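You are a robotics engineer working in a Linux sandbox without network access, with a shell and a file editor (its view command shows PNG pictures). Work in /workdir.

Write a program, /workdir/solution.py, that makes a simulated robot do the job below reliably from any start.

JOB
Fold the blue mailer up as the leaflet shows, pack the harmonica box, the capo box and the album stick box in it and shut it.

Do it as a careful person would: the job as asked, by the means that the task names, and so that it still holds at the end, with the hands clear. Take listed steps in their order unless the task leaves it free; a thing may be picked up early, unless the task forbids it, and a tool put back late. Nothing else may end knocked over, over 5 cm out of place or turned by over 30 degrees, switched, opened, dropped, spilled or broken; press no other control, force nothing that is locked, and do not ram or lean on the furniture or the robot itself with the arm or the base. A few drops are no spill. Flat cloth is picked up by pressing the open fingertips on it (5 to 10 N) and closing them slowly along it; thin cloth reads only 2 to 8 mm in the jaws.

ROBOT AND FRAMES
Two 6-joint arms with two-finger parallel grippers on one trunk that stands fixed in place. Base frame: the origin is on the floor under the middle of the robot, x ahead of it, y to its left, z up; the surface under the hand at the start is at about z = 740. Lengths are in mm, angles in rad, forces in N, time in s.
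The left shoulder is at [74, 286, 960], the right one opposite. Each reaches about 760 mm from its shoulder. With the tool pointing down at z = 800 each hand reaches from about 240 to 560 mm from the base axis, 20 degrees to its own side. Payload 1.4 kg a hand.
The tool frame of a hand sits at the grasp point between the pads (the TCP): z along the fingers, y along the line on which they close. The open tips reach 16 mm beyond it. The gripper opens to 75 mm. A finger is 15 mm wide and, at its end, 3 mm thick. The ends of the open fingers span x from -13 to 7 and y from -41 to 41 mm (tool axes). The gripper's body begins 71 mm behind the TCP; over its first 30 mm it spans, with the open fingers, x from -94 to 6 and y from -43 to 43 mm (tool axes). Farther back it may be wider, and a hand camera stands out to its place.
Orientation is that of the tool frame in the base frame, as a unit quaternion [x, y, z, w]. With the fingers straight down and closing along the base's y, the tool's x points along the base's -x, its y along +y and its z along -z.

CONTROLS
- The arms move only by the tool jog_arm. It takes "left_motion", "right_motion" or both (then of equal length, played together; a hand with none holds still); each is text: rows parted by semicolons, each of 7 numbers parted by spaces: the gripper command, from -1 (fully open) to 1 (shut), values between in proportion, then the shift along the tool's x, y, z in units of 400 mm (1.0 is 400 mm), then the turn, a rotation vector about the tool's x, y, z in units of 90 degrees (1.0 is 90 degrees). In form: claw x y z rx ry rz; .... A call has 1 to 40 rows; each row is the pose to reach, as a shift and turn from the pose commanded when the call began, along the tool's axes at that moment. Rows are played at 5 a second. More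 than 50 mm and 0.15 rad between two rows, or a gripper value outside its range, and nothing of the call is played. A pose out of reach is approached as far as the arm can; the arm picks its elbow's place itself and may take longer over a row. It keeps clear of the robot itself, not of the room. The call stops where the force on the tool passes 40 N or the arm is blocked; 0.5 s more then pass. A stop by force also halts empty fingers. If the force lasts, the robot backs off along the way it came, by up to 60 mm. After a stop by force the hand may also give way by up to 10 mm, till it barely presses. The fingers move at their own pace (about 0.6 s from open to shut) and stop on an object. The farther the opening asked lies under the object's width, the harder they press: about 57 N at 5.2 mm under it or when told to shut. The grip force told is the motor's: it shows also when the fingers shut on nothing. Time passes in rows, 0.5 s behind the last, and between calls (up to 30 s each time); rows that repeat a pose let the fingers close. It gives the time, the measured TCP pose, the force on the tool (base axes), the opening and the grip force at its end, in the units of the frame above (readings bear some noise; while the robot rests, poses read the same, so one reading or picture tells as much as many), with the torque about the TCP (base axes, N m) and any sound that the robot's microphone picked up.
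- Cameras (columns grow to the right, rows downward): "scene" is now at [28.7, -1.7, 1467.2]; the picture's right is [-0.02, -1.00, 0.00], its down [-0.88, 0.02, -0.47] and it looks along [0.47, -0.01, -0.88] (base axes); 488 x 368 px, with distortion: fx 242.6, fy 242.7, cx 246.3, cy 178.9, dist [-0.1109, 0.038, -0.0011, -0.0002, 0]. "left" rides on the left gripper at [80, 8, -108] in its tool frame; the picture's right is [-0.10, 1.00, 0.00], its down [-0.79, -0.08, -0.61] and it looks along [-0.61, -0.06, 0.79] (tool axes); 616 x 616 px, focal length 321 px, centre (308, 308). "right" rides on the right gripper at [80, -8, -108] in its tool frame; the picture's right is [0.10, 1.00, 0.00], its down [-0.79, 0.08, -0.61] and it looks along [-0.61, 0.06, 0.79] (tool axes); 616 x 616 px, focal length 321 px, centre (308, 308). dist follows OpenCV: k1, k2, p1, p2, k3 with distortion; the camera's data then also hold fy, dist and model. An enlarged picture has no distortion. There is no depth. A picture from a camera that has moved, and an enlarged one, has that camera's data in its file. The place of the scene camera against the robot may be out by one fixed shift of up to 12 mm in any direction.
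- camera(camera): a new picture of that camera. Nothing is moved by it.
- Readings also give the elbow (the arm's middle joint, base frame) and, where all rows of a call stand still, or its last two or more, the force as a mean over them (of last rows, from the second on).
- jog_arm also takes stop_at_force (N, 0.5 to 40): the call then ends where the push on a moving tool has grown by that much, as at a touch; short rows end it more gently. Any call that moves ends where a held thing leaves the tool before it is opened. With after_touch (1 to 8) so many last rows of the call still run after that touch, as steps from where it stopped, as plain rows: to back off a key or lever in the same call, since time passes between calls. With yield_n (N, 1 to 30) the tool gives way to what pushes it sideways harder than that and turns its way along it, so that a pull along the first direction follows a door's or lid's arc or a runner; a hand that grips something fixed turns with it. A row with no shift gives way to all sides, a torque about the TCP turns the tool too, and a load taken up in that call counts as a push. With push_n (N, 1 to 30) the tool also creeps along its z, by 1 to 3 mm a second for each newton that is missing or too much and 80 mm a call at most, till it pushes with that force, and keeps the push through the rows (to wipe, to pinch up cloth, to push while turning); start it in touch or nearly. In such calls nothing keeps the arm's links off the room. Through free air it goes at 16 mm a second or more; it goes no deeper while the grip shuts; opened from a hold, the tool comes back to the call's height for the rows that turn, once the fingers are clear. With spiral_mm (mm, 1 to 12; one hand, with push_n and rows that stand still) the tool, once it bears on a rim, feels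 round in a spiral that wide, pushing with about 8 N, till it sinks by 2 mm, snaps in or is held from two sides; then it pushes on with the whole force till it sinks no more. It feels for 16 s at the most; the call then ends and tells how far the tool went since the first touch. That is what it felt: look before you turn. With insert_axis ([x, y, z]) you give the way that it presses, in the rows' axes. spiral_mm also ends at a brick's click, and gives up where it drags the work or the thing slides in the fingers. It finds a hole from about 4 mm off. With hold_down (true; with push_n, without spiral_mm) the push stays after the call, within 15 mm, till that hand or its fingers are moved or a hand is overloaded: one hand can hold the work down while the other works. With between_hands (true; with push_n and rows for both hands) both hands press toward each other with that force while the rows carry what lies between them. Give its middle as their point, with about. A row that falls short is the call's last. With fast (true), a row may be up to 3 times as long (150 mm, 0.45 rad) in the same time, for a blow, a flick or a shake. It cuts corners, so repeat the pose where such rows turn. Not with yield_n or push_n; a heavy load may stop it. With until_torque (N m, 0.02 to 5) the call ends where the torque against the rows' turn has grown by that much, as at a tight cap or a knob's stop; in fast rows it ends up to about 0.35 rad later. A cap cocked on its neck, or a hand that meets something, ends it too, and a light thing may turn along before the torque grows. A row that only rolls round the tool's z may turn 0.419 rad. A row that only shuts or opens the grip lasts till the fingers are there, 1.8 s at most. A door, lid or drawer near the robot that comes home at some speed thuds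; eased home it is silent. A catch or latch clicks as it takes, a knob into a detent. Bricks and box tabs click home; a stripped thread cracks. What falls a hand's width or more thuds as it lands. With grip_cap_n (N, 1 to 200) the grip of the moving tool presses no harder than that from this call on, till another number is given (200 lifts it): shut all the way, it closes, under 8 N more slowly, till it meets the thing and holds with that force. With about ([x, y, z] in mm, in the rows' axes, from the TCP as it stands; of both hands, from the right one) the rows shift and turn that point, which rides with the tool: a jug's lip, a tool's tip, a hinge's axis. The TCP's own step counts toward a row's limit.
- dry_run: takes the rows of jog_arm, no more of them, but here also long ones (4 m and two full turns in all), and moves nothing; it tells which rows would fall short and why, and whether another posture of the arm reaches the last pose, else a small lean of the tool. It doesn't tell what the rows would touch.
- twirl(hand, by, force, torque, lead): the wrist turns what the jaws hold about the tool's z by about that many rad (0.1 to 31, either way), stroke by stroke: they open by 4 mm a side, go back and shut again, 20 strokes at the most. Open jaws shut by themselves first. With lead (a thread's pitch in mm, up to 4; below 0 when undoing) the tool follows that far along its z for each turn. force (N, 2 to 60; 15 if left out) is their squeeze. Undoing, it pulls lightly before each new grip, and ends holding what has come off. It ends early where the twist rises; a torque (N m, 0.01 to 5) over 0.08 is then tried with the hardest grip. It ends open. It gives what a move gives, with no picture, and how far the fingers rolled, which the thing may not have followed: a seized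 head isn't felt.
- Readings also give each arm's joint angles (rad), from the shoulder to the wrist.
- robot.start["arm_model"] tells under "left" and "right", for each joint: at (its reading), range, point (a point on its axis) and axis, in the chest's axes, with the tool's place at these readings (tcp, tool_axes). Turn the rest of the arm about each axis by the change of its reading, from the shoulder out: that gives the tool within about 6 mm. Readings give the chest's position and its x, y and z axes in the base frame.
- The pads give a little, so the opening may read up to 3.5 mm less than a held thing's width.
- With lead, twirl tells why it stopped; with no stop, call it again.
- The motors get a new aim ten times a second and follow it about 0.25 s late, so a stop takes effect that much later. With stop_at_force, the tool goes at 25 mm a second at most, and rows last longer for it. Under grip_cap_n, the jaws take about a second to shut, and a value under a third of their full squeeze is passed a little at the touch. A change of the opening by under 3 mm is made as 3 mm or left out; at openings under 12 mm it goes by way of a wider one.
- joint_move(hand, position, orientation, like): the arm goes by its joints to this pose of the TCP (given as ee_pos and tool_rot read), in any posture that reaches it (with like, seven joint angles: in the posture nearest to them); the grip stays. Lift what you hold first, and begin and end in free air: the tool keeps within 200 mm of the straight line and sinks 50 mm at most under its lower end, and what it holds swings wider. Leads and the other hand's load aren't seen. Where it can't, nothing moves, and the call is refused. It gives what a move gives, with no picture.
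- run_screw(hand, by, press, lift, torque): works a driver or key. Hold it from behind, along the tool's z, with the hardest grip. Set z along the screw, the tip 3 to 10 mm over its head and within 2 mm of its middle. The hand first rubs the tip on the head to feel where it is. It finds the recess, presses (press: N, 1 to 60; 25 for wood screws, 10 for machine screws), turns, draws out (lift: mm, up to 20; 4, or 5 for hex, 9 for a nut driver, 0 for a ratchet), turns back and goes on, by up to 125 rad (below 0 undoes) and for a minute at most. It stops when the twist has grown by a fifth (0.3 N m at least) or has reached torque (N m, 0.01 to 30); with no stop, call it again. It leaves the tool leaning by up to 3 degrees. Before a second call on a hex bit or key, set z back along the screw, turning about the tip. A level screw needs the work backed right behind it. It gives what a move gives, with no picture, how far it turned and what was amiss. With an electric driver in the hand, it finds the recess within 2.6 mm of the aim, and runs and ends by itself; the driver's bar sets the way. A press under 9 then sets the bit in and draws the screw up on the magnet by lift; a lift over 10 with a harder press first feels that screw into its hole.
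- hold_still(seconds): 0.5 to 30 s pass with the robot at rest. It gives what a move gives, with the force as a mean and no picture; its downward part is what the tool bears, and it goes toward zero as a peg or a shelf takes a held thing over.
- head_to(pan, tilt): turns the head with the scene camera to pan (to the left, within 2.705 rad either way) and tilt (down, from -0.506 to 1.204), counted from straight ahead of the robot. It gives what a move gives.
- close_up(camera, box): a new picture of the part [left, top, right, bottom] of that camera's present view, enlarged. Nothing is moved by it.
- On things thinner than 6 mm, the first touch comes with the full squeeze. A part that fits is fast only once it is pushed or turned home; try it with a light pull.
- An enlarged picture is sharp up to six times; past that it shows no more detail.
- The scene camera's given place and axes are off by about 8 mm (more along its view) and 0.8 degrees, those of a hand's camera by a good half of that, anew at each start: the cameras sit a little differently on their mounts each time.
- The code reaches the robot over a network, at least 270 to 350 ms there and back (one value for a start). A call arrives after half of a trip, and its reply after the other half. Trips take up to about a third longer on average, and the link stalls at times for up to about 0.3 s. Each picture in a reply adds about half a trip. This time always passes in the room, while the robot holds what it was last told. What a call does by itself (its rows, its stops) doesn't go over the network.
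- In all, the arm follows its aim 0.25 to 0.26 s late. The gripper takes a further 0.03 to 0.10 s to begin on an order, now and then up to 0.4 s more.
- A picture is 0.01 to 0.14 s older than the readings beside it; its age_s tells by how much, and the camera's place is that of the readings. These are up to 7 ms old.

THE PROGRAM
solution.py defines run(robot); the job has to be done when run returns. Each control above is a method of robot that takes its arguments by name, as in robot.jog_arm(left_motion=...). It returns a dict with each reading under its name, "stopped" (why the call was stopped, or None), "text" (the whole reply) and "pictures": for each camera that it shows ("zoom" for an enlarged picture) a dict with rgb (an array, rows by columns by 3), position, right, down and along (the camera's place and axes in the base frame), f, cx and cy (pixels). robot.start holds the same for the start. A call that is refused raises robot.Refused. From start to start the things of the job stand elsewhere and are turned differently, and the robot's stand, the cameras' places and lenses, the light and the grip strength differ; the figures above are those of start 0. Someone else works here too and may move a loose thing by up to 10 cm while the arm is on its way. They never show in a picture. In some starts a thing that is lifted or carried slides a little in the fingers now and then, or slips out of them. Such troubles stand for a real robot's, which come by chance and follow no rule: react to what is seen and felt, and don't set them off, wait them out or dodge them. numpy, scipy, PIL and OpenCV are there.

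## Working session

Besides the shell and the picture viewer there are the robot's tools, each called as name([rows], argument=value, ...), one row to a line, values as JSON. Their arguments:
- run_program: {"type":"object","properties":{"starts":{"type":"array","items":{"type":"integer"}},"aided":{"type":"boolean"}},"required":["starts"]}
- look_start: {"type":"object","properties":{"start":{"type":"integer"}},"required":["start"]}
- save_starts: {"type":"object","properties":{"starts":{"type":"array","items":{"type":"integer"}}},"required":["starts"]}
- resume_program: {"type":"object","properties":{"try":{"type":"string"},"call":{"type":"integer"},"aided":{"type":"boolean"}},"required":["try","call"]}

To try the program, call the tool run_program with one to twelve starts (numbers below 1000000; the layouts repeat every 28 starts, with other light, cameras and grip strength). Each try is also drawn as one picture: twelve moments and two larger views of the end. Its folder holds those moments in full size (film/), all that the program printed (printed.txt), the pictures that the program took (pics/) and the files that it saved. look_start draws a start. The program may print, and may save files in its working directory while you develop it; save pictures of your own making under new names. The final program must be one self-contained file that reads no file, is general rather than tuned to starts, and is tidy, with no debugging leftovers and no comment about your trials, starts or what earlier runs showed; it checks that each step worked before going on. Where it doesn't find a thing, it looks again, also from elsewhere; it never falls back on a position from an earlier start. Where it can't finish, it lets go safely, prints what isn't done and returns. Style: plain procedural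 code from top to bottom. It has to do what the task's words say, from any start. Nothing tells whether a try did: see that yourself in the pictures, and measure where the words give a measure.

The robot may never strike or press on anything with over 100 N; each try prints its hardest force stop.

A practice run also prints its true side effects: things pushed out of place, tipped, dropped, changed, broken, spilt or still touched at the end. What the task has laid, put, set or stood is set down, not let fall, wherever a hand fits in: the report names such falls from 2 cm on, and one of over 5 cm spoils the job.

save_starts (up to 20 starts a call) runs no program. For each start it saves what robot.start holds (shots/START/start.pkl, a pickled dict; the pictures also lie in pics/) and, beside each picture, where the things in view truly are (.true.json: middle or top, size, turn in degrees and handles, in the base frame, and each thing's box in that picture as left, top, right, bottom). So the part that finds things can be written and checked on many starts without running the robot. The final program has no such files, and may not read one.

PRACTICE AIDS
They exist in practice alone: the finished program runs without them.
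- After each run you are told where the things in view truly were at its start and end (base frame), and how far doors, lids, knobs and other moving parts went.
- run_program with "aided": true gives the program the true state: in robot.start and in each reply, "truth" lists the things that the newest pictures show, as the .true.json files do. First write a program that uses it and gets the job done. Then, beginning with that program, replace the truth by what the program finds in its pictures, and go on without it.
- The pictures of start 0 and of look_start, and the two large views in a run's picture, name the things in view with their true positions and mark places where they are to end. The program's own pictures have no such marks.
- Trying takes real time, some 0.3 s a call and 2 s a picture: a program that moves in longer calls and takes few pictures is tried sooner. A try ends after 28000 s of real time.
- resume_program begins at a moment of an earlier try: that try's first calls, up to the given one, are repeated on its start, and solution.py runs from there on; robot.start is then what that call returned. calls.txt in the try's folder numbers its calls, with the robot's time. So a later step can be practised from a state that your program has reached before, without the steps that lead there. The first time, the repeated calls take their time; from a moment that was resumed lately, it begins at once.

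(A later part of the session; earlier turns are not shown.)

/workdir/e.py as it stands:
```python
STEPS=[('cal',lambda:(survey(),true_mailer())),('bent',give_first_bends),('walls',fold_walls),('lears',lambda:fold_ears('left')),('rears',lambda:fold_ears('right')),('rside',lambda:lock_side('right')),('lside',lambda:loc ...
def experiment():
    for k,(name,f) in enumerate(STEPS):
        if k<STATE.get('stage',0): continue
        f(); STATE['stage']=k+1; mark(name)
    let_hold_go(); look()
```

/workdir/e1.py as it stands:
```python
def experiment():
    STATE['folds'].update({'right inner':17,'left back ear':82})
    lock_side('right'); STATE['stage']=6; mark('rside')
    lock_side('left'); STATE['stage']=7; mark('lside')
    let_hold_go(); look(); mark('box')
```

```bash
cd /workdir && ls && wc -l src/*.py dbg.py e.py e1.py build.py chk.py mock.py && cat src/a_arm.py src/ab_card.py
```

```text
build.py
chk.py
dbg.py
e.py
e1.py
mock.py
mont.py
o.sh
off.py
old
pics
rect.py
runs
scan.py
shots
solution.py
src
start0
t.py
t2.py
t3.py
tl.py
tmp
tv.py
   368 src/a_arm.py
    50 src/ab_card.py
   313 src/b_see.py
   185 src/bb_look.py
   150 src/c_hands.py
    68 src/cc_plan.py
   384 src/d_fold.py
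   197 src/e_pack.py
   117 src/f_shut.py
   147 src/g_main.py
   128 dbg.py
     6 e.py
     5 e1.py
    11 build.py
   112 chk.py
    47 mock.py
  2288 total
"""Fold the blue mailer, pack the three boxes and shut it.

Lengths are in mm and angles in degrees unless a name says otherwise.  The mailer's
frame has its origin on the table under the middle of the floor panel, u to the
right along its long side, v toward its back wall and z up.
"""
import cv2
import numpy as np
from scipy.ndimage import map_coordinates
from scipy.optimize import least_squares
from scipy.spatial.transform import Rotation

TABLE = 740.0
HANDS = ("left", "right")
SIDE_OF = {"left": -1, "right": 1}
JOINTS = [0, 1, 3, 4, 5, 6]
OPEN = 75.0
TIP = np.array([1.0, 0.0, 16.0])
PALM = np.array([6.0, 0.0, -71.0])
WRIST = np.array([-44.1, 0.0, -166.3])
UP = np.array([0.0, 0.0, 1.0])
STIFFNESS = np.array([80.0, 80.0, 80.0, 12.0, 12.0, 12.0])  # N m per rad
SAG = np.array([0.0, 1.0, 2.1, 7.3, 14.0, 2.0]) / 1000  # rad per N m, beyond the readings
PLAY = np.array([7, 22, 13, 12, 12, 11]) / 1000  # rad by which friction holds each joint back
BACKLASH = np.array([2.9, 1.3, 0.4, 0.3, 0.3, 1.1]) / 1000  # rad
PARKED = np.array([-0.65, 0.15, 1.6, 1.3, 1.57, -0.5])
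STATE = {}


class Trouble(Exception):
    """A step of the job could not be done."""


# ---------------------------------------------------------------- geometry

def unit(v):
    v = np.asarray(v, float)
    return v / np.linalg.norm(v)


def spin(vector):
    """Rotation matrix of a rotation vector in radians."""
    return cv2.Rodrigues(np.asarray(vector, float))[0]


def spin_of(matrix):
    """Rotation vector of a rotation matrix."""
    return Rotation.from_matrix(matrix).as_rotvec()


def turn(axis, degrees):
    return spin(unit(axis) * np.radians(degrees))


def sin(degrees):
    return np.sin(np.radians(degrees))


def cos(degrees):
    return np.cos(np.radians(degrees))


def axes(pointing, closing):
    """Tool axes with the fingers along `pointing` and the jaws closing along `closing`."""
    z = unit(pointing)
    y = unit(np.asarray(closing, float) - z * np.dot(closing, z))
    return np.column_stack([np.cross(y, z), y, z])


# ---------------------------------------------------------------- the arms

def call(name, **arguments):
    reply = getattr(STATE["robot"], name)(**arguments)
    if "left_ee_pos" in reply:
        STATE["reading"] = reply
        STATE["clicks"] += sum(line.count("click") for line in reply["text"].splitlines() if line.startswith("heard"))
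    return reply


def motors(hand):
    return np.array(STATE["reading"][hand + "_joint angles"])[JOINTS]


def joints(hand):
    return motors(hand) - BACKLASH * STATE[hand]["way"]


def opening(hand):
    return STATE["reading"][hand + "_opening"]


def set_up_arm(hand, start):
    model = start["arm_model"][hand]
    chest = np.array(start["chest position"])
    axis = np.array(model["axis"])[JOINTS]
    arm = STATE[hand] = {
        "at": np.array(model["at"])[JOINTS],
        "range": np.array(model["range"])[JOINTS],
        "point": np.array(model["point"])[JOINTS] + chest,
        "axis": axis / np.linalg.norm(axis, axis=1)[:, None],
        "tcp": np.array(model["tcp"]) + chest,
        "tool": Rotation.from_matrix(np.array(model["tool_axes"]).T).as_matrix(),
        "errors": np.zeros(18),
        "usual": np.array([PLAY, np.zeros(6)]),
        "play": PLAY,
        "bias": np.zeros(6),
        "way": np.zeros(6),
        "grip": OPEN,
        "force": np.zeros(3),
        "lags": [],
        "presses with": TIP,
    }
    arm.update(goal=motors(hand), sent=motors(hand))


def chain(hand, q):
    """Tool pose, joint points and joint axes as the motors' readings give them."""
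    arm = STATE[hand]
    rotation, shift, points, directions = np.eye(3), np.zeros(3), [], []
    for point, axis, angle in zip(arm["point"], arm["axis"], q - arm["at"]):
        points.append(rotation @ point + shift)
        directions.append(rotation @ axis)
        step = spin(axis * angle)
        shift = shift + rotation @ (point - step @ point)
        rotation = rotation @ step
    return rotation @ arm["tcp"] + shift, rotation @ arm["tool"], np.array(points), np.array(directions)


def true_chain(hand, q, errors=None):
    """The same with the arm's sag and its calibrated joint offsets and mounting error."""
    errors = STATE[hand]["errors"] if errors is None else errors
    p, tool, points, directions = chain(hand, q + errors[:6])
    arms = 1.2 * (p + tool @ [-35, 0, -110] - points)  # kg mm about each joint
    arms[1:3] += 0.95 * points[3] + 0.45 * points[2] - 1.4 * points[1:3]
    arms[1] += 0.6 * (points[2] - points[1])
    sag = (SAG * 0.00981 * (arms[:, 0] * directions[:, 1] - arms[:, 1] * directions[:, 0]))[:, None] * directions
    p, tool = p + np.cross(sag, p - points).sum(0), spin(sag.sum(0)) @ tool
    lean, foot = spin(errors[9:12]), points[0]
    return (lean @ (p - foot) + foot + errors[6:9], lean @ tool,
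            (points - foot) @ lean.T + foot + errors[6:9], directions @ lean.T)


def pose(hand):
    """Where the tool is now."""
    return true_chain(hand, joints(hand))[:2]


def aim(hand):
    """Where the tool was last asked to be."""
    return true_chain(hand, STATE[hand]["goal"])[:2]


def rough_angles(hand, p, tool):
    """Joint angles for arrays of tool poses in closed form, and how many mm of reach they leave to spare."""
    arm, side = STATE[hand], SIDE_OF[hand]
    x, y, z = (p + tool @ WRIST - arm["errors"][6:9] - arm["point"][0]).T
    azimuth = np.arctan2(y, x)
    pitch, yaw, roll = (Rotation.from_rotvec(-azimuth[:, None] * UP) * Rotation.from_matrix(tool)).as_euler("YXZ").T
    pitch %= 2 * np.pi
    out, high = np.hypot(x, y) - 20 - 74 * np.sin(pitch), z - 41 - 74 * np.cos(pitch)
    span = np.hypot(out, high)
    bend = np.arccos(np.clip((span ** 2 - 264 ** 2 - 252.2 ** 2) / (2 * 264 * 252.2), -1, 0.99))
    shoulder = np.arctan2(out, high) - np.arctan2(252.2 * np.sin(bend), 264 + 252.2 * np.cos(bend))
    q = np.column_stack([side * azimuth, shoulder, bend + 0.24, pitch - shoulder - bend - 0.24,
                         np.pi / 2 + side * yaw, side * roll]) - arm["errors"][:6]
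    to_limits = np.minimum(q - arm["range"][:, 0], arm["range"][:, 1] - q).min(1)
    return q, np.minimum(514 - span, 150 * (to_limits - 0.04))


def solve(hand, p, tool, q=None, margin=0.04):
    """Joint angles for a tool pose, and by how many mm they miss it."""
    low, high = STATE[hand]["range"].T + [[margin], [-margin]]
    low[2] = 0.33
    q = np.clip(rough_angles(hand, p[None], tool[None])[0][0] if q is None else q, low, high)
    for _ in range(40):
        at, now, points, directions = true_chain(hand, q)
        miss = np.r_[p - at, 100 * spin_of(tool @ now.T)]
        if np.linalg.norm(miss) < 0.05:
            break
        jacobian = np.vstack([np.cross(directions, at - points).T, 100 * directions.T])
        step = np.linalg.solve(jacobian.T @ jacobian + 20 * np.eye(6), jacobian.T @ miss)
        free = ~(((q <= low) & (step < 0)) | ((q >= high) & (step > 0)))
        if not free.all():
            jacobian = jacobian * free
            step = np.linalg.solve(jacobian.T @ jacobian + 20 * np.eye(6), jacobian.T @ miss)
        if np.abs(step).max() < 1e-4:
            break
        q = np.clip(q + step * min(1, 0.4 / np.abs(step).max()), low, high)
    return q, np.linalg.norm(miss)


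def swing(hand, q):
    """Go by the joints; this also tells the robot's own aim afresh."""
    arm = STATE[hand]
    p, tool = chain(hand, q)[:2]
    call("joint_move", hand=hand, position=p.tolist(),
         orientation=Rotation.from_matrix(tool).as_quat().tolist(), like=np.insert(q, 2, 0).tolist())
    arm.update(goal=q.copy(), sent=q.copy(), way=np.zeros(6), force=np.zeros(3))


def take_up_aims(reply, moving):
    """After a call that was cut short, start afresh from where the arms are; a hand that held on presses again."""
    for hand in HANDS:
        if "commanded pose is now the measured one" in reply["text"]:
            STATE[hand].update(sent=motors(hand), way=np.zeros(6))
            if hand in moving:
                STATE[hand].update(goal=joints(hand), force=np.zeros(3))
        elif hand in moving:
            swing(hand, motors(hand))
    for hand in HANDS:
        arm = STATE[hand]
        if hand not in moving and arm["force"].any():
            play({hand: [(arm["goal"], arm["grip"], arm["force"])]})


def send(rows, **options):
    """Play rows of (joint angles, opening) for one hand or both; True if all were played."""
    count = len(next(iter(rows.values())))
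    for first in range(0, count, 40):
        motions = {}
        for hand, part in rows.items():
            p0, tool0 = chain(hand, STATE[hand]["sent"])[:2]
            lines = []
            for q, grip in part[first:first + 40]:
                p, tool = chain(hand, q)[:2]
                row = [1 - 2 * grip / OPEN, *(tool0.T @ (p - p0) / 400), *(spin_of(tool0.T @ tool) / (np.pi / 2))]
                lines.append(" ".join("%.5f" % x for x in row))
            motions[hand + "_motion"] = ";".join(lines)
            STATE[hand].update(sent=q, grip=grip)
        reply = call("jog_arm", **motions, **options)
        if reply["stopped"] or "out of reach" in reply["text"]:
            take_up_aims(reply, rows)
            return False
    return True


def levers(hand, q):
    """How far the point that presses goes for each radian of each joint, and the joints' axes."""
    p, tool, points, directions = true_chain(hand, q)
    return np.cross(directions, p + tool @ STATE[hand]["presses with"] - points), directions


def strain(hand, q, force):
    """How far the joints' aims must lie beyond them for the fingertips to give this force.

    The force is cut down where the tool would trail its aim so far that the arm counts as blocked.
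    """
    if not force.any():
        return np.zeros(6)
    lever, directions = levers(hand, q)
    give = lever @ force / 1000 / STIFFNESS
    return give * min(1, 0.27 / np.linalg.norm(give @ directions))


def play(paths, rest=2, **options):
    """Follow paths of (joint angles, opening, force), leading each joint by its friction play."""
    aims = {}
    for hand, path in paths.items():
        arm = STATE[hand]
        aims[hand] = [(arm["sent"], arm["grip"])]
        for q, grip, force in path:
            way = np.clip(arm["way"] + (q - arm["goal"]) / 0.002, -1, 1)
            led = q + strain(hand, q, force) + way * arm["play"] + arm["bias"]
            aims[hand].append((np.clip(led, arm["range"][:, 0] + 0.01, arm["range"][:, 1] - 0.01), grip))
            arm.update(goal=q, way=way, force=force)
    rows = {hand: [] for hand in paths}
    for k in range(1, len(next(iter(aims.values())))):
        parts = 1
        for hand in paths:
            (p0, tool0), (p1, tool1) = (chain(hand, aims[hand][i][0])[:2] for i in (k - 1, k))
            need = max(np.linalg.norm(p1 - p0) / 46, np.linalg.norm(spin_of(tool0.T @ tool1)) / 0.14)
            parts = max(parts, int(np.ceil(need)))
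        for hand in paths:
            (q0, _), (q1, grip) = aims[hand][k - 1:k + 1]
            rows[hand] += [(q0 + (q1 - q0) * (i + 1) / parts, grip) for i in range(parts)]
    return send({hand: part + part[-1:] * rest for hand, part in rows.items()}, **options)


def move(left=None, right=None, step=35.0, rest=2, **options):
    """Go in straight lines through waypoints (place, axes, opening, force); None keeps a value."""
    ways = {hand: way if isinstance(way, list) else [way]
            for hand, way in zip(HANDS, (left, right)) if way is not None}
    last = {hand: (*aim(hand), STATE[hand]["grip"], STATE[hand]["force"]) for hand in ways}
    angles = {hand: STATE[hand]["goal"] for hand in ways}
    paths = {hand: [] for hand in ways}
    for k in range(max(len(way) for way in ways.values())):
        ahead, count = {}, 1
        for hand, way in ways.items():
            given = (*way[min(k, len(way) - 1)], None, None, None)
            ahead[hand] = [old if new is None else new for old, new in zip(last[hand], given)]
            shift = np.linalg.norm(ahead[hand][0] - last[hand][0])
            twist = np.linalg.norm(spin_of(last[hand][1].T @ ahead[hand][1]))
            press = np.linalg.norm(ahead[hand][3] - last[hand][3])
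            count = max(count, int(np.ceil(max(shift / step, twist / 0.115, press / 4) - 0.02)))
        for hand in ways:
            (p0, tool0, _, force0), (p1, tool1, grip, force1) = last[hand], ahead[hand]
            twist = spin_of(tool0.T @ tool1)
            for share in np.arange(1, count + 1) / count:
                angles[hand], miss = solve(hand, p0 + (p1 - p0) * share, tool0 @ spin(twist * share), angles[hand])
                STATE["miss"] = max(STATE.get("miss", 0), miss)
                paths[hand].append((angles[hand], min(grip, OPEN), force0 + (force1 - force0) * share))
        last = ahead
    return play(paths, rest, **options)


def lack(hand):
    """How far the fingertips are short of their aim."""
    (p, tool), (p_aim, tool_aim) = pose(hand), aim(hand)
    return p_aim - p + (tool_aim - tool) @ TIP


def follow(most=8.0, level=False, **ways):
    """Go through waypoints against a resistance, adding the force that it turns out to need.

    `most` limits that force; with `level` the push downward is left as it is given.
    """
    mask = np.array([1, 1, not level])
    extra = {hand: np.zeros(3) for hand in ways}
    for stage in zip(*ways.values()):
        if not move(**{hand: (*w[:3], w[3] + extra[hand]) for hand, w in zip(ways, stage)}, step=14, rest=1):
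            return False
        for hand in ways:
            lever = levers(hand, STATE[hand]["goal"])[0]
            give = lever.T @ (lever / STIFFNESS[:, None]) / 1000
            extra[hand] += 0.7 * mask * np.linalg.solve(give + 0.5 * np.eye(3), mask * lack(hand))
            extra[hand] *= min(1, most / (np.linalg.norm(extra[hand]) + 1e-9))
    return True


def travel(left=None, right=None, rest=2):
    """Go by the joints to (joint angles, opening), both hands together."""
    goals = {hand: goal for hand, goal in zip(HANDS, (left, right)) if goal is not None}
    for hand in goals:
        STATE[hand]["play"], STATE[hand]["bias"] = STATE[hand]["usual"].copy()
    count = 1 + int(max(np.abs(q - STATE[hand]["goal"]).max() for hand, (q, _) in goals.items()) / 0.09)
    return play({hand: [(STATE[hand]["goal"] + (q - STATE[hand]["goal"]) * (i + 1) / count, grip, np.zeros(3))
                        for i in range(count)] for hand, (q, grip) in goals.items()}, rest)


def settle(*hands, within=1.0, tries=3):
    """In free air, work off what the tools still lack of their aims, and lead the joints that much more from here on."""
    for attempt in range(tries + 1):
        rows = {}
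        for hand in hands:
            arm = STATE[hand]
            short = np.clip(arm["goal"] - joints(hand), -0.02, 0.02)
            arm["play"] = np.clip(arm["play"] + arm["way"] * short / 2, 0, 0.05)
            arm["bias"] = np.clip(arm["bias"] + np.abs(arm["way"]) * short / 2, -0.03, 0.03)
            if np.linalg.norm(lack(hand)) > within and attempt < tries:
                arm["way"] = np.where(np.abs(short) > 0.0015, np.sign(short), arm["way"])
                led = arm["goal"] + arm["way"] * arm["play"] + arm["bias"]
                rows[hand] = [(np.clip(led, arm["range"][:, 0] + 0.01, arm["range"][:, 1] - 0.01), arm["grip"])] * 3
        if not rows:
            return
        send(rows)
        hands = list(rows)


def note_lag(hand):
    """Learn the joints' friction play from where a free move has come to rest."""
    arm = STATE[hand]
    arm["lags"].append((arm["way"].copy(), arm["sent"] - joints(hand)))
    way, lag = (np.array(column) for column in zip(*arm["lags"]))
    for j in range(6):
        used = np.abs(way[:, j]) > 0.99
        rows = np.vstack([np.column_stack([way[used, j], np.ones(used.sum())]), [[0.5, 0], [0, 0.7]]])
        fit = np.linalg.lstsq(rows, np.r_[lag[used, j], 0.5 * PLAY[j], 0], rcond=None)[0]
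        arm["usual"][:, j] = np.clip(fit, [0, -0.012], [0.04, 0.012])


# ---------------------------------------------------------------- the mailer

CARD = 2.8


def card_panels():
    """Each panel's parent, a point on its crease, the way out from it and its outline on the flat blank."""
    panels = {
        "floor": (None, None, None, [(-103.3, -59), (103.3, -59), (103.3, 59), (-103.3, 59)]),
        "front": ("floor", (0, -59), (0, -1), [(-100.5, -131.8), (100.5, -131.8), (100.5, -59), (-100.5, -59)]),
        "back": ("floor", (0, 59), (0, 1), [(-100.5, 59), (100.5, 59), (100.5, 131.8), (-100.5, 131.8)]),
        "lid": ("back", (0, 131.8), (0, 1), [(-92.3, 131.8), (92.3, 131.8), (92.3, 245.5), (-92.3, 245.5)]),
        "flap": ("lid", (0, 245.5), (0, 1), [(-87.2, 245.5), (87.2, 245.5), (87.2, 289), (81, 304.5), (65, 310.9),
                                             (-65, 310.9), (-81, 304.5), (-87.2, 289)]),
    }
    for side, s in SIDE_OF.items():
        def mirrored(outline, t=1):
            return [(s * u, t * v) for u, v in outline][::s * t]

        ear = [(100, 62), (151, 62), (154.4, 66), (154.4, 114.2), (130, 127.9), (100, 130)]
        wing = [(92.1, 133.5), (110, 137.8), (125.8, 146.5), (135.9, 155.2), (145.6, 166.6), (155, 181.6), (155, 215.7),
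                (92.1, 238.4)]
        panels.update({
            side + " front ear": ("front", (s * 100, -95), (s, 0), mirrored(ear, -1)),
            side + " back ear": ("back", (s * 100, 95), (s, 0), mirrored(ear)),
            side + " outer": ("floor", (s * 103.3, 0), (s, 0),
                              mirrored([(103.3, -60.2), (176.4, -60.2), (176.4, 60.2), (103.3, 60.2)])),
            side + " top": (side + " outer", (s * 176.4, 0), (s, 0),
                            mirrored([(176.4, -56.3), (183.2, -56), (183.2, 56), (176.4, 56.3)])),
            side + " inner": (side + " top", (s * 183.2, 0), (s, 0),
                              mirrored([(183.2, -56), (253.3, -53), (253.3, 53), (183.2, 56)])),
            side + " wing": ("lid", (s * 92.1, 190), (s, 0), mirrored(wing)),
        })
    return panels


PANELS = card_panels()


def folded(name, points, folds):
    """Where points (u, v, height over the mid-plane) of a panel of the flat blank lie with these folds made."""
    points = np.asarray(points, float)
    while name != "floor":
        parent, crease, out, _ = PANELS[name]
        crease = np.array([*crease, 0.0])
        points = (points - crease) @ turn([out[1], -out[0], 0], folds.get(name, 0.0)).T + crease
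        name = parent
    return points + CARD / 2 * UP
```

```bash
cd /workdir && cat src/b_see.py src/bb_look.py
```

```text
# ---------------------------------------------------------------- cameras

# Free edges of the flat blank's right half, as runs of (u, v) with the card on their left.
BLANK_EDGES = [
    [(11, -131.8), (100.5, -131.8)],
    [(100.5, -130), (130, -127.7), (154.4, -114), (154.4, -66)],
    [(156, -60.2), (176.6, -60.2)],
    [(176.6, -56.3), (253.3, -53), (253.3, -43)],
    [(253.3, -18), (253.3, 18)],
    [(253.3, 43), (253.3, 53), (176.6, 56.4)],
    [(176.6, 60.3), (156, 60.3)],
    [(154.4, 66), (154.4, 114.3), (130, 128.1), (115, 129.4)],
    [(125.8, 145.2), (135.9, 154.2), (145.6, 166.6), (155, 181.6), (155, 215.7), (92.3, 238.4)],
    [(87.2, 247), (87.2, 288)],
    [(64, 310.9), (0, 310.9)],
]
GRAIN, CORNER, CELLS = 4.0, np.array([-100.0, -800.0]), (300, 400)  # the grid on which the table is mapped
CAMERA_AT = {"left": np.array([80.0, 8.0, -108.0]), "right": np.array([80.0, -8.0, -108.0])}


def view_of(picture):
    """A camera as a dict with its place, its axes as columns, and its lens."""
    view = {key: picture[key] for key in ("rgb", "f", "cx", "cy", "fy", "dist") if key in picture}
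    columns = np.column_stack([picture["right"], picture["down"], picture["along"]])
    view.update(at=np.array(picture["position"], float), axes=Rotation.from_matrix(columns).as_matrix())
    return view


def project(view, points):
    x, y, depth = ((np.atleast_2d(points) - view["at"]) @ view["axes"]).T
    depth = np.maximum(depth, 1e-3)
    x, y = x / depth, y / depth
    if "dist" in view:
        k1, k2, p1, p2, k3 = view["dist"]
        r2 = x * x + y * y
        scale = 1 + k1 * r2 + k2 * r2 ** 2 + k3 * r2 ** 3
        x, y = (x * scale + 2 * p1 * x * y + p2 * (r2 + 2 * x * x),
                y * scale + p1 * (r2 + 2 * y * y) + 2 * p2 * x * y)
    return np.column_stack([view["cx"] + view["f"] * x, view["cy"] + view.get("fy", view["f"]) * y])


def nudged(view, change):
    return dict(view, at=view["at"] + change[:3], axes=spin(change[3:]) @ view["axes"])


def scene_view(points=None):
    """A picture of the scene camera, enlarged round these points if any are given."""
    if points is None:
        picture = call("camera", camera="scene")["pictures"]["scene"]
    else:
        pixels = project(STATE["scene"], points)
        low, high = pixels.min(0) - 4, pixels.max(0) + 4
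        size = STATE["scene_size"]
        half = np.clip(((high - low) / size).max(), 1 / 6, 1) * size / 2
        middle = np.clip((low + high) / 2, half, size - half)
        box = np.round(np.r_[middle - half, middle + half]).astype(int)
        picture = call("close_up", camera="scene", box=box.tolist())["pictures"]["zoom"]
    return dict(view_of(picture), at=STATE["scene"]["at"], axes=STATE["scene"]["axes"])


def hand_camera(hand, q, errors=None):
    """Place and axes of a hand's camera at these joint angles."""
    errors = STATE[hand]["errors"] if errors is None else errors
    p, tool = true_chain(hand, q, errors)[:2]
    at, looks = STATE[hand]["camera"]
    return p + tool @ (at + errors[12:15]), tool @ spin(errors[15:18]) @ looks


def hand_view(hand):
    view = view_of(call("camera", camera=hand)["pictures"][hand])
    view["at"], view["axes"] = hand_camera(hand, joints(hand))
    view["hand"], view["joints"], view["opening"] = hand, joints(hand), opening(hand)
    return view


def blueness(rgb):
    soft = cv2.GaussianBlur(rgb.astype(np.float32), (0, 0), 0.8)
    return (soft[..., 2] - soft[..., 0]) / (soft[..., 2] + soft[..., 0] + 12)


def from_above(view, image, height):
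    """An image laid out on the table's grid at a level plane: rows along x and columns along y."""
    points = np.dstack([CORNER + GRAIN * np.indices(CELLS).transpose(1, 2, 0), np.full(CELLS, height)])
    pixels = project(view, points.reshape(-1, 3)).reshape(*CELLS, 2) - 0.5
    return cv2.remap(image, np.clip(pixels, -9, 9999).astype(np.float32), None, cv2.INTER_LINEAR)


def fill(image, corners, value):
    """Fill a polygon whose corners are given as (column, row)."""
    cv2.fillPoly(image, [np.round(np.clip(corners, -2000, 2000) * 16).astype(np.int32)], value, shift=4)
    return image


def grown(mask, by):
    """A mask grown by so many pixels, or shrunk if `by` is below zero."""
    disc = cv2.getStructuringElement(cv2.MORPH_ELLIPSE, (2 * abs(by) + 1,) * 2)
    return (cv2.dilate if by > 0 else cv2.erode)(mask.astype(np.uint8), disc) > 0


def place(points):
    """From the mailer's frame to the room."""
    x, y, yaw = STATE["mailer"]
    return np.asarray(points, float) @ turn(UP, yaw).T + [x, y, TABLE]


def heading(directions):
    """Directions from the mailer's frame to the room."""
    return np.asarray(directions, float) @ turn(UP, STATE["mailer"][2]).T


def blank_outline():
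    points, outward = [], []
    for run in BLANK_EDGES:
        for a, b in zip(np.array(run[:-1], float), np.array(run[1:], float)):
            along = unit(b - a)
            for distance in np.arange(2.5, np.linalg.norm(b - a) - 2.4, 4):
                u, v = a + distance * along
                points += [(u, v, CARD), (-u, v, CARD)]
                outward += [(along[1], -along[0], 0), (-along[1], -along[0], 0)]
    return np.array(points), np.array(outward)


def blank_shape():
    half = np.array([(*point, CARD) for run in BLANK_EDGES for point in run])
    return np.vstack([half, half[::-1] * [-1, 1, 1]])


def find_blank(view):
    """Set the mailer's pose to where the blank's shape best covers the blue; gives the share covered."""
    blue = from_above(view, (blueness(view["rgb"]) > 0).astype(np.float32), TABLE + CARD)
    best = (-1, None)
    for yaw in np.arange(-180, 180, 3.0):
        stamp = fill(np.zeros((171, 171), np.float32), (blank_shape() @ turn(UP, yaw).T / GRAIN + 85)[:, 1::-1], 1.0)
        cover = cv2.filter2D(blue, -1, stamp / stamp.sum(), borderType=cv2.BORDER_CONSTANT)
        cell = np.unravel_index(cover.argmax(), CELLS)
        if cover[cell] > best[0]:
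            best = (cover[cell], np.r_[CORNER + GRAIN * np.array(cell), yaw])
    STATE["mailer"] = best[1]
    return best[0]


def blue_edges(view, points, outward, maps, reach):
    """Near each outline point, the pixel where blue card gives way to the table."""
    pixels = project(view, points)
    along = project(view, points + 0.5 * np.cross(UP, outward)) - pixels
    normal = np.column_stack([along[:, 1], -along[:, 0]])
    normal /= np.linalg.norm(normal, axis=1)[:, None] + 1e-9
    normal *= np.sign(((project(view, points + 0.5 * outward) - pixels) * normal).sum(1))[:, None]
    steps = np.arange(-reach - 4, reach + 4.01, 0.5)
    grid = pixels[:, None] + steps[None, :, None] * normal[:, None] - 0.5
    blue, red = (map_coordinates(m, [grid[..., 1], grid[..., 0]], order=1, cval=np.nan) for m in maps)
    border = (blue[:, :-16] > 0) & (blue[:, 16:] < -0.2) & (red[:, 16:] > np.maximum(1.5 * red[:, :-16], 40))
    slope = np.nan_to_num(blue[:, 7:-9] - blue[:, 9:-7])
    score = slope * border * (1 - 0.3 * np.abs(steps[8:-8]) / max(reach, 30))
    each, peak = np.arange(len(points)), np.clip(score.argmax(1), 1, score.shape[1] - 2)
    before, top, after = (slope[each, peak + i] for i in (-1, 0, 1))
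    offset = steps[8:-8][peak] + 0.5 * np.clip(0.5 * (after - before) / np.maximum(2 * top - before - after, 1e-6), -1, 1)
    return pixels + offset[:, None] * normal, normal, score[each, peak] > 0.02


def camera_on_blank(view, reaches):
    """The camera's pose from the flat blank's outline, with the fit's weight matrix; None if it fails."""
    points, outward = blank_outline()
    points, outward = place(points), heading(outward)
    maps = blueness(view["rgb"]), cv2.GaussianBlur(view["rgb"][..., 0].astype(np.float32), (0, 0), 0.8)
    for reach in reaches:
        found, normal, good = blue_edges(view, points, outward, maps, reach)
        if good.sum() < 50:
            return None

        def gaps(change):
            return ((project(nudged(view, change), points[good]) - found[good]) * normal[good]).sum(1)

        change = np.zeros(6)
        for k in range(6):
            gap = gaps(change)
            slopes = np.column_stack([(gaps(change + d) - gap) / d.sum() for d in np.diag([0.1] * 3 + [1e-4] * 3)])
            weight = 1 / (1 + (gap / max(0.7, reach / (3 + 2 * k))) ** 2)
            firmness = slopes.T @ (slopes * weight[:, None])
            change -= np.linalg.solve(firmness + reach * np.diag([0.01] * 3 + [10] * 3), slopes.T @ (weight * gap))
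        gap = gaps(change)
        view = nudged(view, change)
    if (np.abs(gap) < 1.2).sum() < max(60, 0.75 * len(gap)):
        return None
    return dict(view, firmness=firmness)


def fit_arm(hand, sights):
    """Joint offsets, mounting error and camera error that explain the camera poses seen."""
    spread = np.r_[[0.02, 0.02, 0.02, 0.06, 0.03, 0.035], [15, 12, 6], [0.008, 0.008, 0.015], [5] * 3, [0.007] * 3]
    floor = np.diag([0.4] * 3 + [0.002] * 3) ** 2
    whiten = [np.linalg.inv(np.linalg.cholesky(2 * np.linalg.inv(s["firmness"]) + floor)) for s in sights]

    def misfit(scaled):
        errors, rows = scaled * spread, [scaled]
        for sight, weight in zip(sights, whiten):
            at, looks = hand_camera(hand, sight["joints"], errors)
            rows.append(weight @ np.r_[at - sight["at"], spin_of(looks @ sight["axes"].T)])
        return np.concatenate(rows)

    fit = least_squares(misfit, STATE[hand]["errors"] / spread, loss="soft_l1", f_scale=2.0, max_nfev=30)
    STATE[hand]["errors"] = fit.x * spread
    return np.abs(fit.fun[18:]).reshape(-1, 6).max(1)


def calibrate_arm(hand):
    """Look at the flat blank from several sides and fit the arm's errors to the pictures."""
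    side = 1 if hand == "right" else -1
    foot = STATE[hand]["point"][0]
    sights = []
    # tip place in the mailer's frame, lean outward and inward from the shoulder, roll
    for u, v, z, out, inward, roll in (
            (60, 40, 190, 0, 0, 0), (150, 40, 110, 10, 30, -60), (20, -10, 100, 35, 10, 0), (-30, 60, 120, 15, -25, 60),
            (60, 150, 110, 5, 0, -75), (130, 10, 90, -15, 35, 10), (40, 40, 130, 30, 20, 70), (80, 60, 90, 10, -20, -20),
            (100, 0, 160, 10, 0, 30), (0, 100, 160, 25, 10, -30), (120, 100, 150, 20, 0, 0)):
        p = place([side * u, v, z])
        p[0] = max(p[0], 290)
        ahead = unit((p - foot) * [1, 1, 0])
        across = np.cross(UP, ahead)
        for extra in (0, 10, 20, 30, 40):
            tool = (turn(across, -out - extra) @ turn(ahead, side * inward) @ axes(-UP, across) @ turn(UP, side * roll))
            q, miss = solve(hand, p, tool, margin=0.15)
            if miss < 1:
                break
        if miss > 1 or not travel(**{hand: (q, 0.0)}, rest=4):
            continue
        note_lag(hand)
        sight = camera_on_blank(hand_view(hand), (45, 45, 25, 12, 6, 3, 3) if len(sights) < 3 else (25, 12, 6, 3, 3))
        if sight is not None:
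            sights.append(sight)
            misfits = fit_arm(hand, sights)
        if len(sights) >= 10:
            break
    return len(sights) >= 5 and np.median(misfits) < 3.5 and (misfits > 7).sum() <= 1


def distances(mask):
    """For each cell of the table's grid, the mm to a mask on it; below zero within the mask."""
    outside, inside = (cv2.distanceTransform(part.astype(np.uint8), cv2.DIST_L2, 5) for part in (~mask, mask))
    return GRAIN * (outside - inside)


def map_table(view):
    """Note the colours of wood and card, where the table is free and what else in the picture is bluish."""
    blue = blueness(view["rgb"])
    blank = fill(np.zeros(blue.shape, np.uint8), project(view, place(blank_shape())) - 0.5, 1) > 0
    around = grown(blank, 9) & ~grown(blank, 4)
    card, wood = np.median(blue[grown(blank, -3)]), np.percentile(blue[around], 35)
    STATE["tones"] = wood + (card - wood) * np.array([0.25, 0.65])
    STATE["behind"] = np.where(grown(blank, 3), wood, cv2.dilate(blue, np.ones((3, 3)))).astype(np.float32)

    logs = np.log(cv2.GaussianBlur(view["rgb"].astype(np.float32), (0, 0), 1) + 6)
    logs -= np.median(logs[around & (blue < STATE["tones"][0])], axis=0)
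    shade = logs.mean(2)
    plain = (np.abs(logs - shade[..., None]).max(2) < 0.13) & (shade > -1)
    plain, blank = (from_above(view, mask.astype(np.float32), TABLE) > 0.5 for mask in (plain, grown(blank, 3)))
    middle = np.abs(CORNER[1] + GRAIN * np.arange(CELLS[1]) - 100) < 400
    share = (plain & ~blank & middle).sum(1) / np.maximum((~blank & middle).sum(1), 1)
    edge = np.argmax(np.convolve(share > 0.5, np.ones(8), "valid") == 8)
    things = ~(plain | blank)
    things[:edge + 4] = False
    things = grown(grown(things, -4), 4)
    leaflet = things & (from_above(view, ((blue > STATE["tones"][0]) & (shade > -0.1)).astype(np.float32), TABLE) > 0.5)
    leaflet[:edge + 80] = False
    leaflet = grown(grown(np.maximum.accumulate(grown(leaflet, -1)), 14), -12)
    STATE.update(edge=CORNER[0] + GRAIN * edge, low=distances(things), tall=distances(leaflet))


def calibrate_scene():
    """Find the blank and set the scene camera's pose by its outline."""
    STATE["scene"] = view_of(call("camera", camera="scene")["pictures"]["scene"])
    STATE["scene_size"] = np.array(STATE["scene"]["rgb"].shape[1::-1], float)
    if find_blank(STATE["scene"]) < 0.6:
        return False
    outline = place(blank_outline()[0])
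    view = camera_on_blank(scene_view(outline + 0.08 * (outline - outline.mean(0))), (14, 8, 4, 3, 3))
    if view is None:
        return False
    twist = np.degrees(spin_of(STATE["scene"]["axes"] @ view["axes"].T)[2])
    middle = place([0, 0, 0])
    STATE["scene"].update(at=middle + turn(UP, twist) @ (view["at"] - middle), axes=turn(UP, twist) @ view["axes"])
    STATE["mailer"][2] += twist
    map_table(STATE["scene"])
    return True


def begin(robot):
    STATE.clear()
    STATE.update(robot=robot, reading=robot.start, folds={}, clicks=0)
    for hand in HANDS:
        set_up_arm(hand, robot.start)
        view = view_of(robot.start["pictures"][hand])
        p, tool = pose(hand)
        STATE[hand]["camera"] = (CAMERA_AT[hand], tool.T @ view["axes"])
        swing(hand, PARKED)


def survey():
    """Find the blank and calibrate the cameras and arms on it."""
    for _ in range(3):
        if not calibrate_scene():
            continue
        for hand in HANDS[::-1]:
            good = calibrate_arm(hand)
            move(**{hand: (aim(hand)[0] + 60 * UP,)}, rest=0)
            travel(**{hand: (PARKED, 0.0)})
            if not good:
                break
        else:
            return
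    raise Trouble("the flat mailer was not found")


# ---------------------------------------------------------------- seeing how far the mailer is folded

def cut_edges(name):
    """For each edge of a panel's outline, whether it is cut and not a crease."""
    outline = np.array(PANELS[name][3], float)
    cut = np.ones(len(outline), bool)
    for other, (parent, crease, out, _) in PANELS.items():
        if parent is not None and name in (parent, other):
            on = np.abs((outline - crease) @ out) < 2.8
            cut &= ~(on & np.roll(on, -1))
    return cut


CUT = {name: cut_edges(name) for name in PANELS}
FACES = {name: np.array([[(u, v, h) for u, v in panel[3]] for h in (-CARD / 2, CARD / 2)]) for name, panel in PANELS.items()}


def fold(name):
    return STATE["folds"].get(name, 0.0)


def tucked_in(name):
    """Whether a panel has gone inside others."""
    if name.endswith("ear"):
        return fold(name.split()[0] + " top") > 80
    return (name.endswith("wing") or name == "flap") and fold("lid") > 80


def corners():
    """The corners of all panels in the mailer's frame."""
    return np.vstack([folded(name, FACES[name][0], STATE["folds"]) for name in PANELS])


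def fixed_point(pixels):
    return np.round(np.clip(pixels - 0.5, -2000, 2000) * 16).astype(np.int32)


def paint(view):
    """How blue the picture would be with the mailer at its pose and folds."""
    drawn = []
    for name in PANELS:
        if not tucked_in(name):
            faces = place(folded(name, FACES[name], STATE["folds"]))
            far = np.linalg.norm(faces.mean(1) - view["at"], axis=1)
            drawn.append((far[0] + 500 * (faces[..., 2].max() < TABLE + 8), name, faces, far.argmin()))
    image = np.zeros(view["rgb"].shape[:2], np.uint8)
    for _, name, faces, near in sorted(drawn, key=lambda entry: -entry[0]):
        pixels = fixed_point(project(view, faces.reshape(-1, 3))).reshape(2, -1, 2)
        for k, cut in enumerate(CUT[name]):
            quad = pixels[[0, 0, 1, 1], np.array([k, k + 1, k + 1, k]) % len(CUT[name])]
            cv2.fillConvexPoly(image, quad, 30 if cut else 255, cv2.LINE_AA, 4)
        cv2.fillConvexPoly(image, pixels[near], 255, cv2.LINE_AA, 4)
    return image.astype(np.float32) / 255


def arm_balls(hand):
    """Centres and radii of balls that cover an arm from its shoulder to the fingertips."""
    p, tool, points, directions = true_chain(hand, joints(hand))
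    wrist, half = p + tool @ WRIST, opening(hand) / 2
    rods = [(points[1], points[2], 50), (points[2], points[3], 58), (points[3], wrist, 40),
            (wrist, wrist - SIDE_OF[hand] * 70 * directions[4], 40), (wrist, p + tool @ [-44, 0, -100], 36)]
    parts = [([0, 0, -128], [80, 0, -128], 10), ([92, -8, -125], [92, 8, -125], 23)]
    for s in (-1, 1):
        tip = [1, s * (half + 1), 12]
        parts += [(tip, [0, s * (half + 14), -62], 9), (tip, [-70, s * (half + 12), -62], 9),
                  ([-22, s * (half + 8), -36], [-30, s * (half + 10), -62], 18), ([-6, s * 38, -79], [-84, s * 38, -79], 22)]
    rods += [(p + tool @ a, p + tool @ b, radius) for a, b, radius in parts]
    balls = np.array([(*(a + (b - a) * share), radius) for a, b, radius in rods
                      for share in np.linspace(0, 1, 2 + int(1.5 * np.linalg.norm(b - a) / radius))])
    return balls[:, :3], balls[:, 3]


def clear_of_arms(view):
    """1 where the picture shows no arm, else 0."""
    mask = np.ones(view["rgb"].shape[:2], np.float32)
    for hand in HANDS:
        centres, radii = arm_balls(hand)
        depths = (centres - view["at"]) @ view["axes"][:, 2]
        for pixel, radius, depth in zip(fixed_point(project(view, centres)), radii, depths):
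            if depth > 40:
                cv2.circle(mask, pixel.tolist(), int(16 * (radius + 7) * view["f"] / depth), 0, -1, shift=4)
    return mask


def card_in(view):
    """How much like the blue card each pixel of a scene picture is, and where that can be trusted."""
    size, (low, high) = view["rgb"].shape[1::-1], STATE["tones"]
    rays = np.dstack([*np.meshgrid(*((np.arange(n) + 0.5 - view[c]) / view["f"] for n, c in zip(size, ("cx", "cy")))),
                      np.ones(size[::-1])])
    pixels = project(STATE["scene"], view["at"] + rays.reshape(-1, 3) @ view["axes"].T).reshape(*size[::-1], 2)
    behind = cv2.remap(STATE["behind"], pixels.astype(np.float32) - 0.5, None, cv2.INTER_LINEAR, borderValue=1)
    low = np.maximum(low, behind + 0.03)
    likeness = np.clip((blueness(view["rgb"]) - low) / np.maximum(high - low, 0.05), 0, 1)
    # Next to bright wood, shaded card looks smaller than it is; the red alone tells how they mix at an edge.
    red, window = cv2.GaussianBlur(view["rgb"][..., 0].astype(np.float32), (0, 0), 0.8), np.ones((5, 5))
    least, most = (part(likeness.astype(np.float32), window) for part in (cv2.erode, cv2.dilate))
    share = (cv2.dilate(red, window) - red + 2) / (cv2.morphologyEx(red, cv2.MORPH_GRADIENT, window) + 4)
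    trusted = (clear_of_arms(view) * (high - low > 0.06)).astype(np.float32)
    if STATE.get("packing"):
        load = project(view, place([(u, v, z) for u in (-88, 88) for v in (-40, 52) for z in (12, 24)]))
        fill(trusted, cv2.convexHull(load.astype(np.float32))[:, 0], 0.0)
    return least + (most - least) * share, trusted


def fit_mailer(view, ranges, slack):
    """Fit the pose and the folds named in `ranges` to a picture; gives the mismatch in mm along the outline.

    Each range is (lowest, highest) angle to be tried; `slack` is how many mm the pose may be off.
    """
    seen, weight = card_in(view)
    scale = view["f"] / np.linalg.norm(place([0, 0, 0]) - view["at"])
    expected = np.r_[STATE["mailer"], [fold(name) for name in ranges]]
    spread = np.r_[slack, slack, slack / 2, [(high - low) / 2 for low, high in ranges.values()]]

    def gaps(values, blur):
        STATE["mailer"] = values[:3]
        STATE["folds"].update(zip(ranges, values[3:]))
        picture = cv2.GaussianBlur((paint(view) - seen) * weight, (0, 0), blur * scale)[::2, ::2].ravel() / scale
        return np.r_[picture, (values - expected) / spread]

    def refine(values, blurs):
        for blur in blurs:
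            steps = np.diag(np.r_[0.7, 0.7, 0.4, np.ones(len(ranges))])
            slopes = np.array([(gaps(values + d, blur) - gaps(values - d, blur)) / (2 * d.sum()) for d in steps])
            values = values - np.linalg.solve(slopes @ slopes.T, slopes @ gaps(values, blur))
        return values

    def scan(values, blur):
        for k, (low, high) in enumerate(ranges.values(), 3):
            trials = np.tile(values, (2 + int((high - low) / 3), 1))
            trials[:, k] = np.linspace(low, high, len(trials))
            values = min([values, *trials], key=lambda trial: (gaps(trial, blur) ** 2).sum())
        return values

    values = refine(scan(expected, 3), (max(slack / 3, 3), max(slack / 5, 2.5), 2))
    gaps(refine(scan(values, 1.5), (1.5, 1, 1)), 1)
    model = paint(view)
    rim = cv2.morphologyEx(model, cv2.MORPH_GRADIENT, np.ones((3, 3))) * weight
    wrong = cv2.erode((np.abs(model - seen) > 0.6) * weight, np.ones((3, 3)))
    return 2 * wrong.sum() / (rim.sum() + 1) / scale


def search_mailer(view):
    """Set the mailer's pose to where its shape best covers the blue, within 13 cm and 30 degrees."""
    seen, weight = card_in(view)
    evidence, start = (2 * seen - 1) * weight, STATE["mailer"]
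    for reach, step, twist in ((120, 30, 12), (20, 10, 5)):
        def cover(pose):
            STATE["mailer"] = pose
            return (paint(view) * evidence).sum()

        shifts = np.arange(-reach, reach + 1, step)
        start = max((start + (x, y, twist * k) for x in shifts for y in shifts for k in range(-2, 3)), key=cover)
    STATE["mailer"] = start


def loose(name):
    """Whether a fold has been begun and may still move."""
    if name in ("front", "back"):
        return fold(name) > 5 and min(fold(side + " top") for side in HANDS) < 80
    if name.split()[-1] in ("outer", "top", "inner"):
        return fold(name) > 5 and fold(name.split()[0] + " top") < 80
    return name == "lid" or fold(name) > 5 and not tucked_in(name)


def look(*doubtful):
    """See where the mailer is and how it is folded; the `doubtful` folds may lie anywhere up to a little past their aim."""
    walls = {"back": 22, "front": 16, "lid": 7}
    plays = {name: walls.get(name, 6) for name in PANELS if loose(name)}
    ranges = {name: (fold(name) - play, fold(name) + play) for name, play in plays.items()}
    ranges.update({name: (-5, fold(name) + 25) for name in doubtful})
    before = STATE["mailer"], dict(STATE["folds"])
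    for margin in (35, 150, 150):
        STATE["mailer"], STATE["folds"] = before[0], dict(before[1])
        points = place(corners())
        view = scene_view(np.vstack([points + (x * margin, y * margin, 0) for x in (-1, 1) for y in (-1, 1)]))
        if margin > 50:
            search_mailer(view)
        if fit_mailer(view, ranges, 12) < 2.5:
            STATE["folds"].update({name: before[1][name] for name in plays if name not in (*walls, *doubtful)})
            return
        park(*(hand for hand in HANDS if not STATE[hand]["force"].any()))
    raise Trouble("the mailer is not seen as it should be")
```

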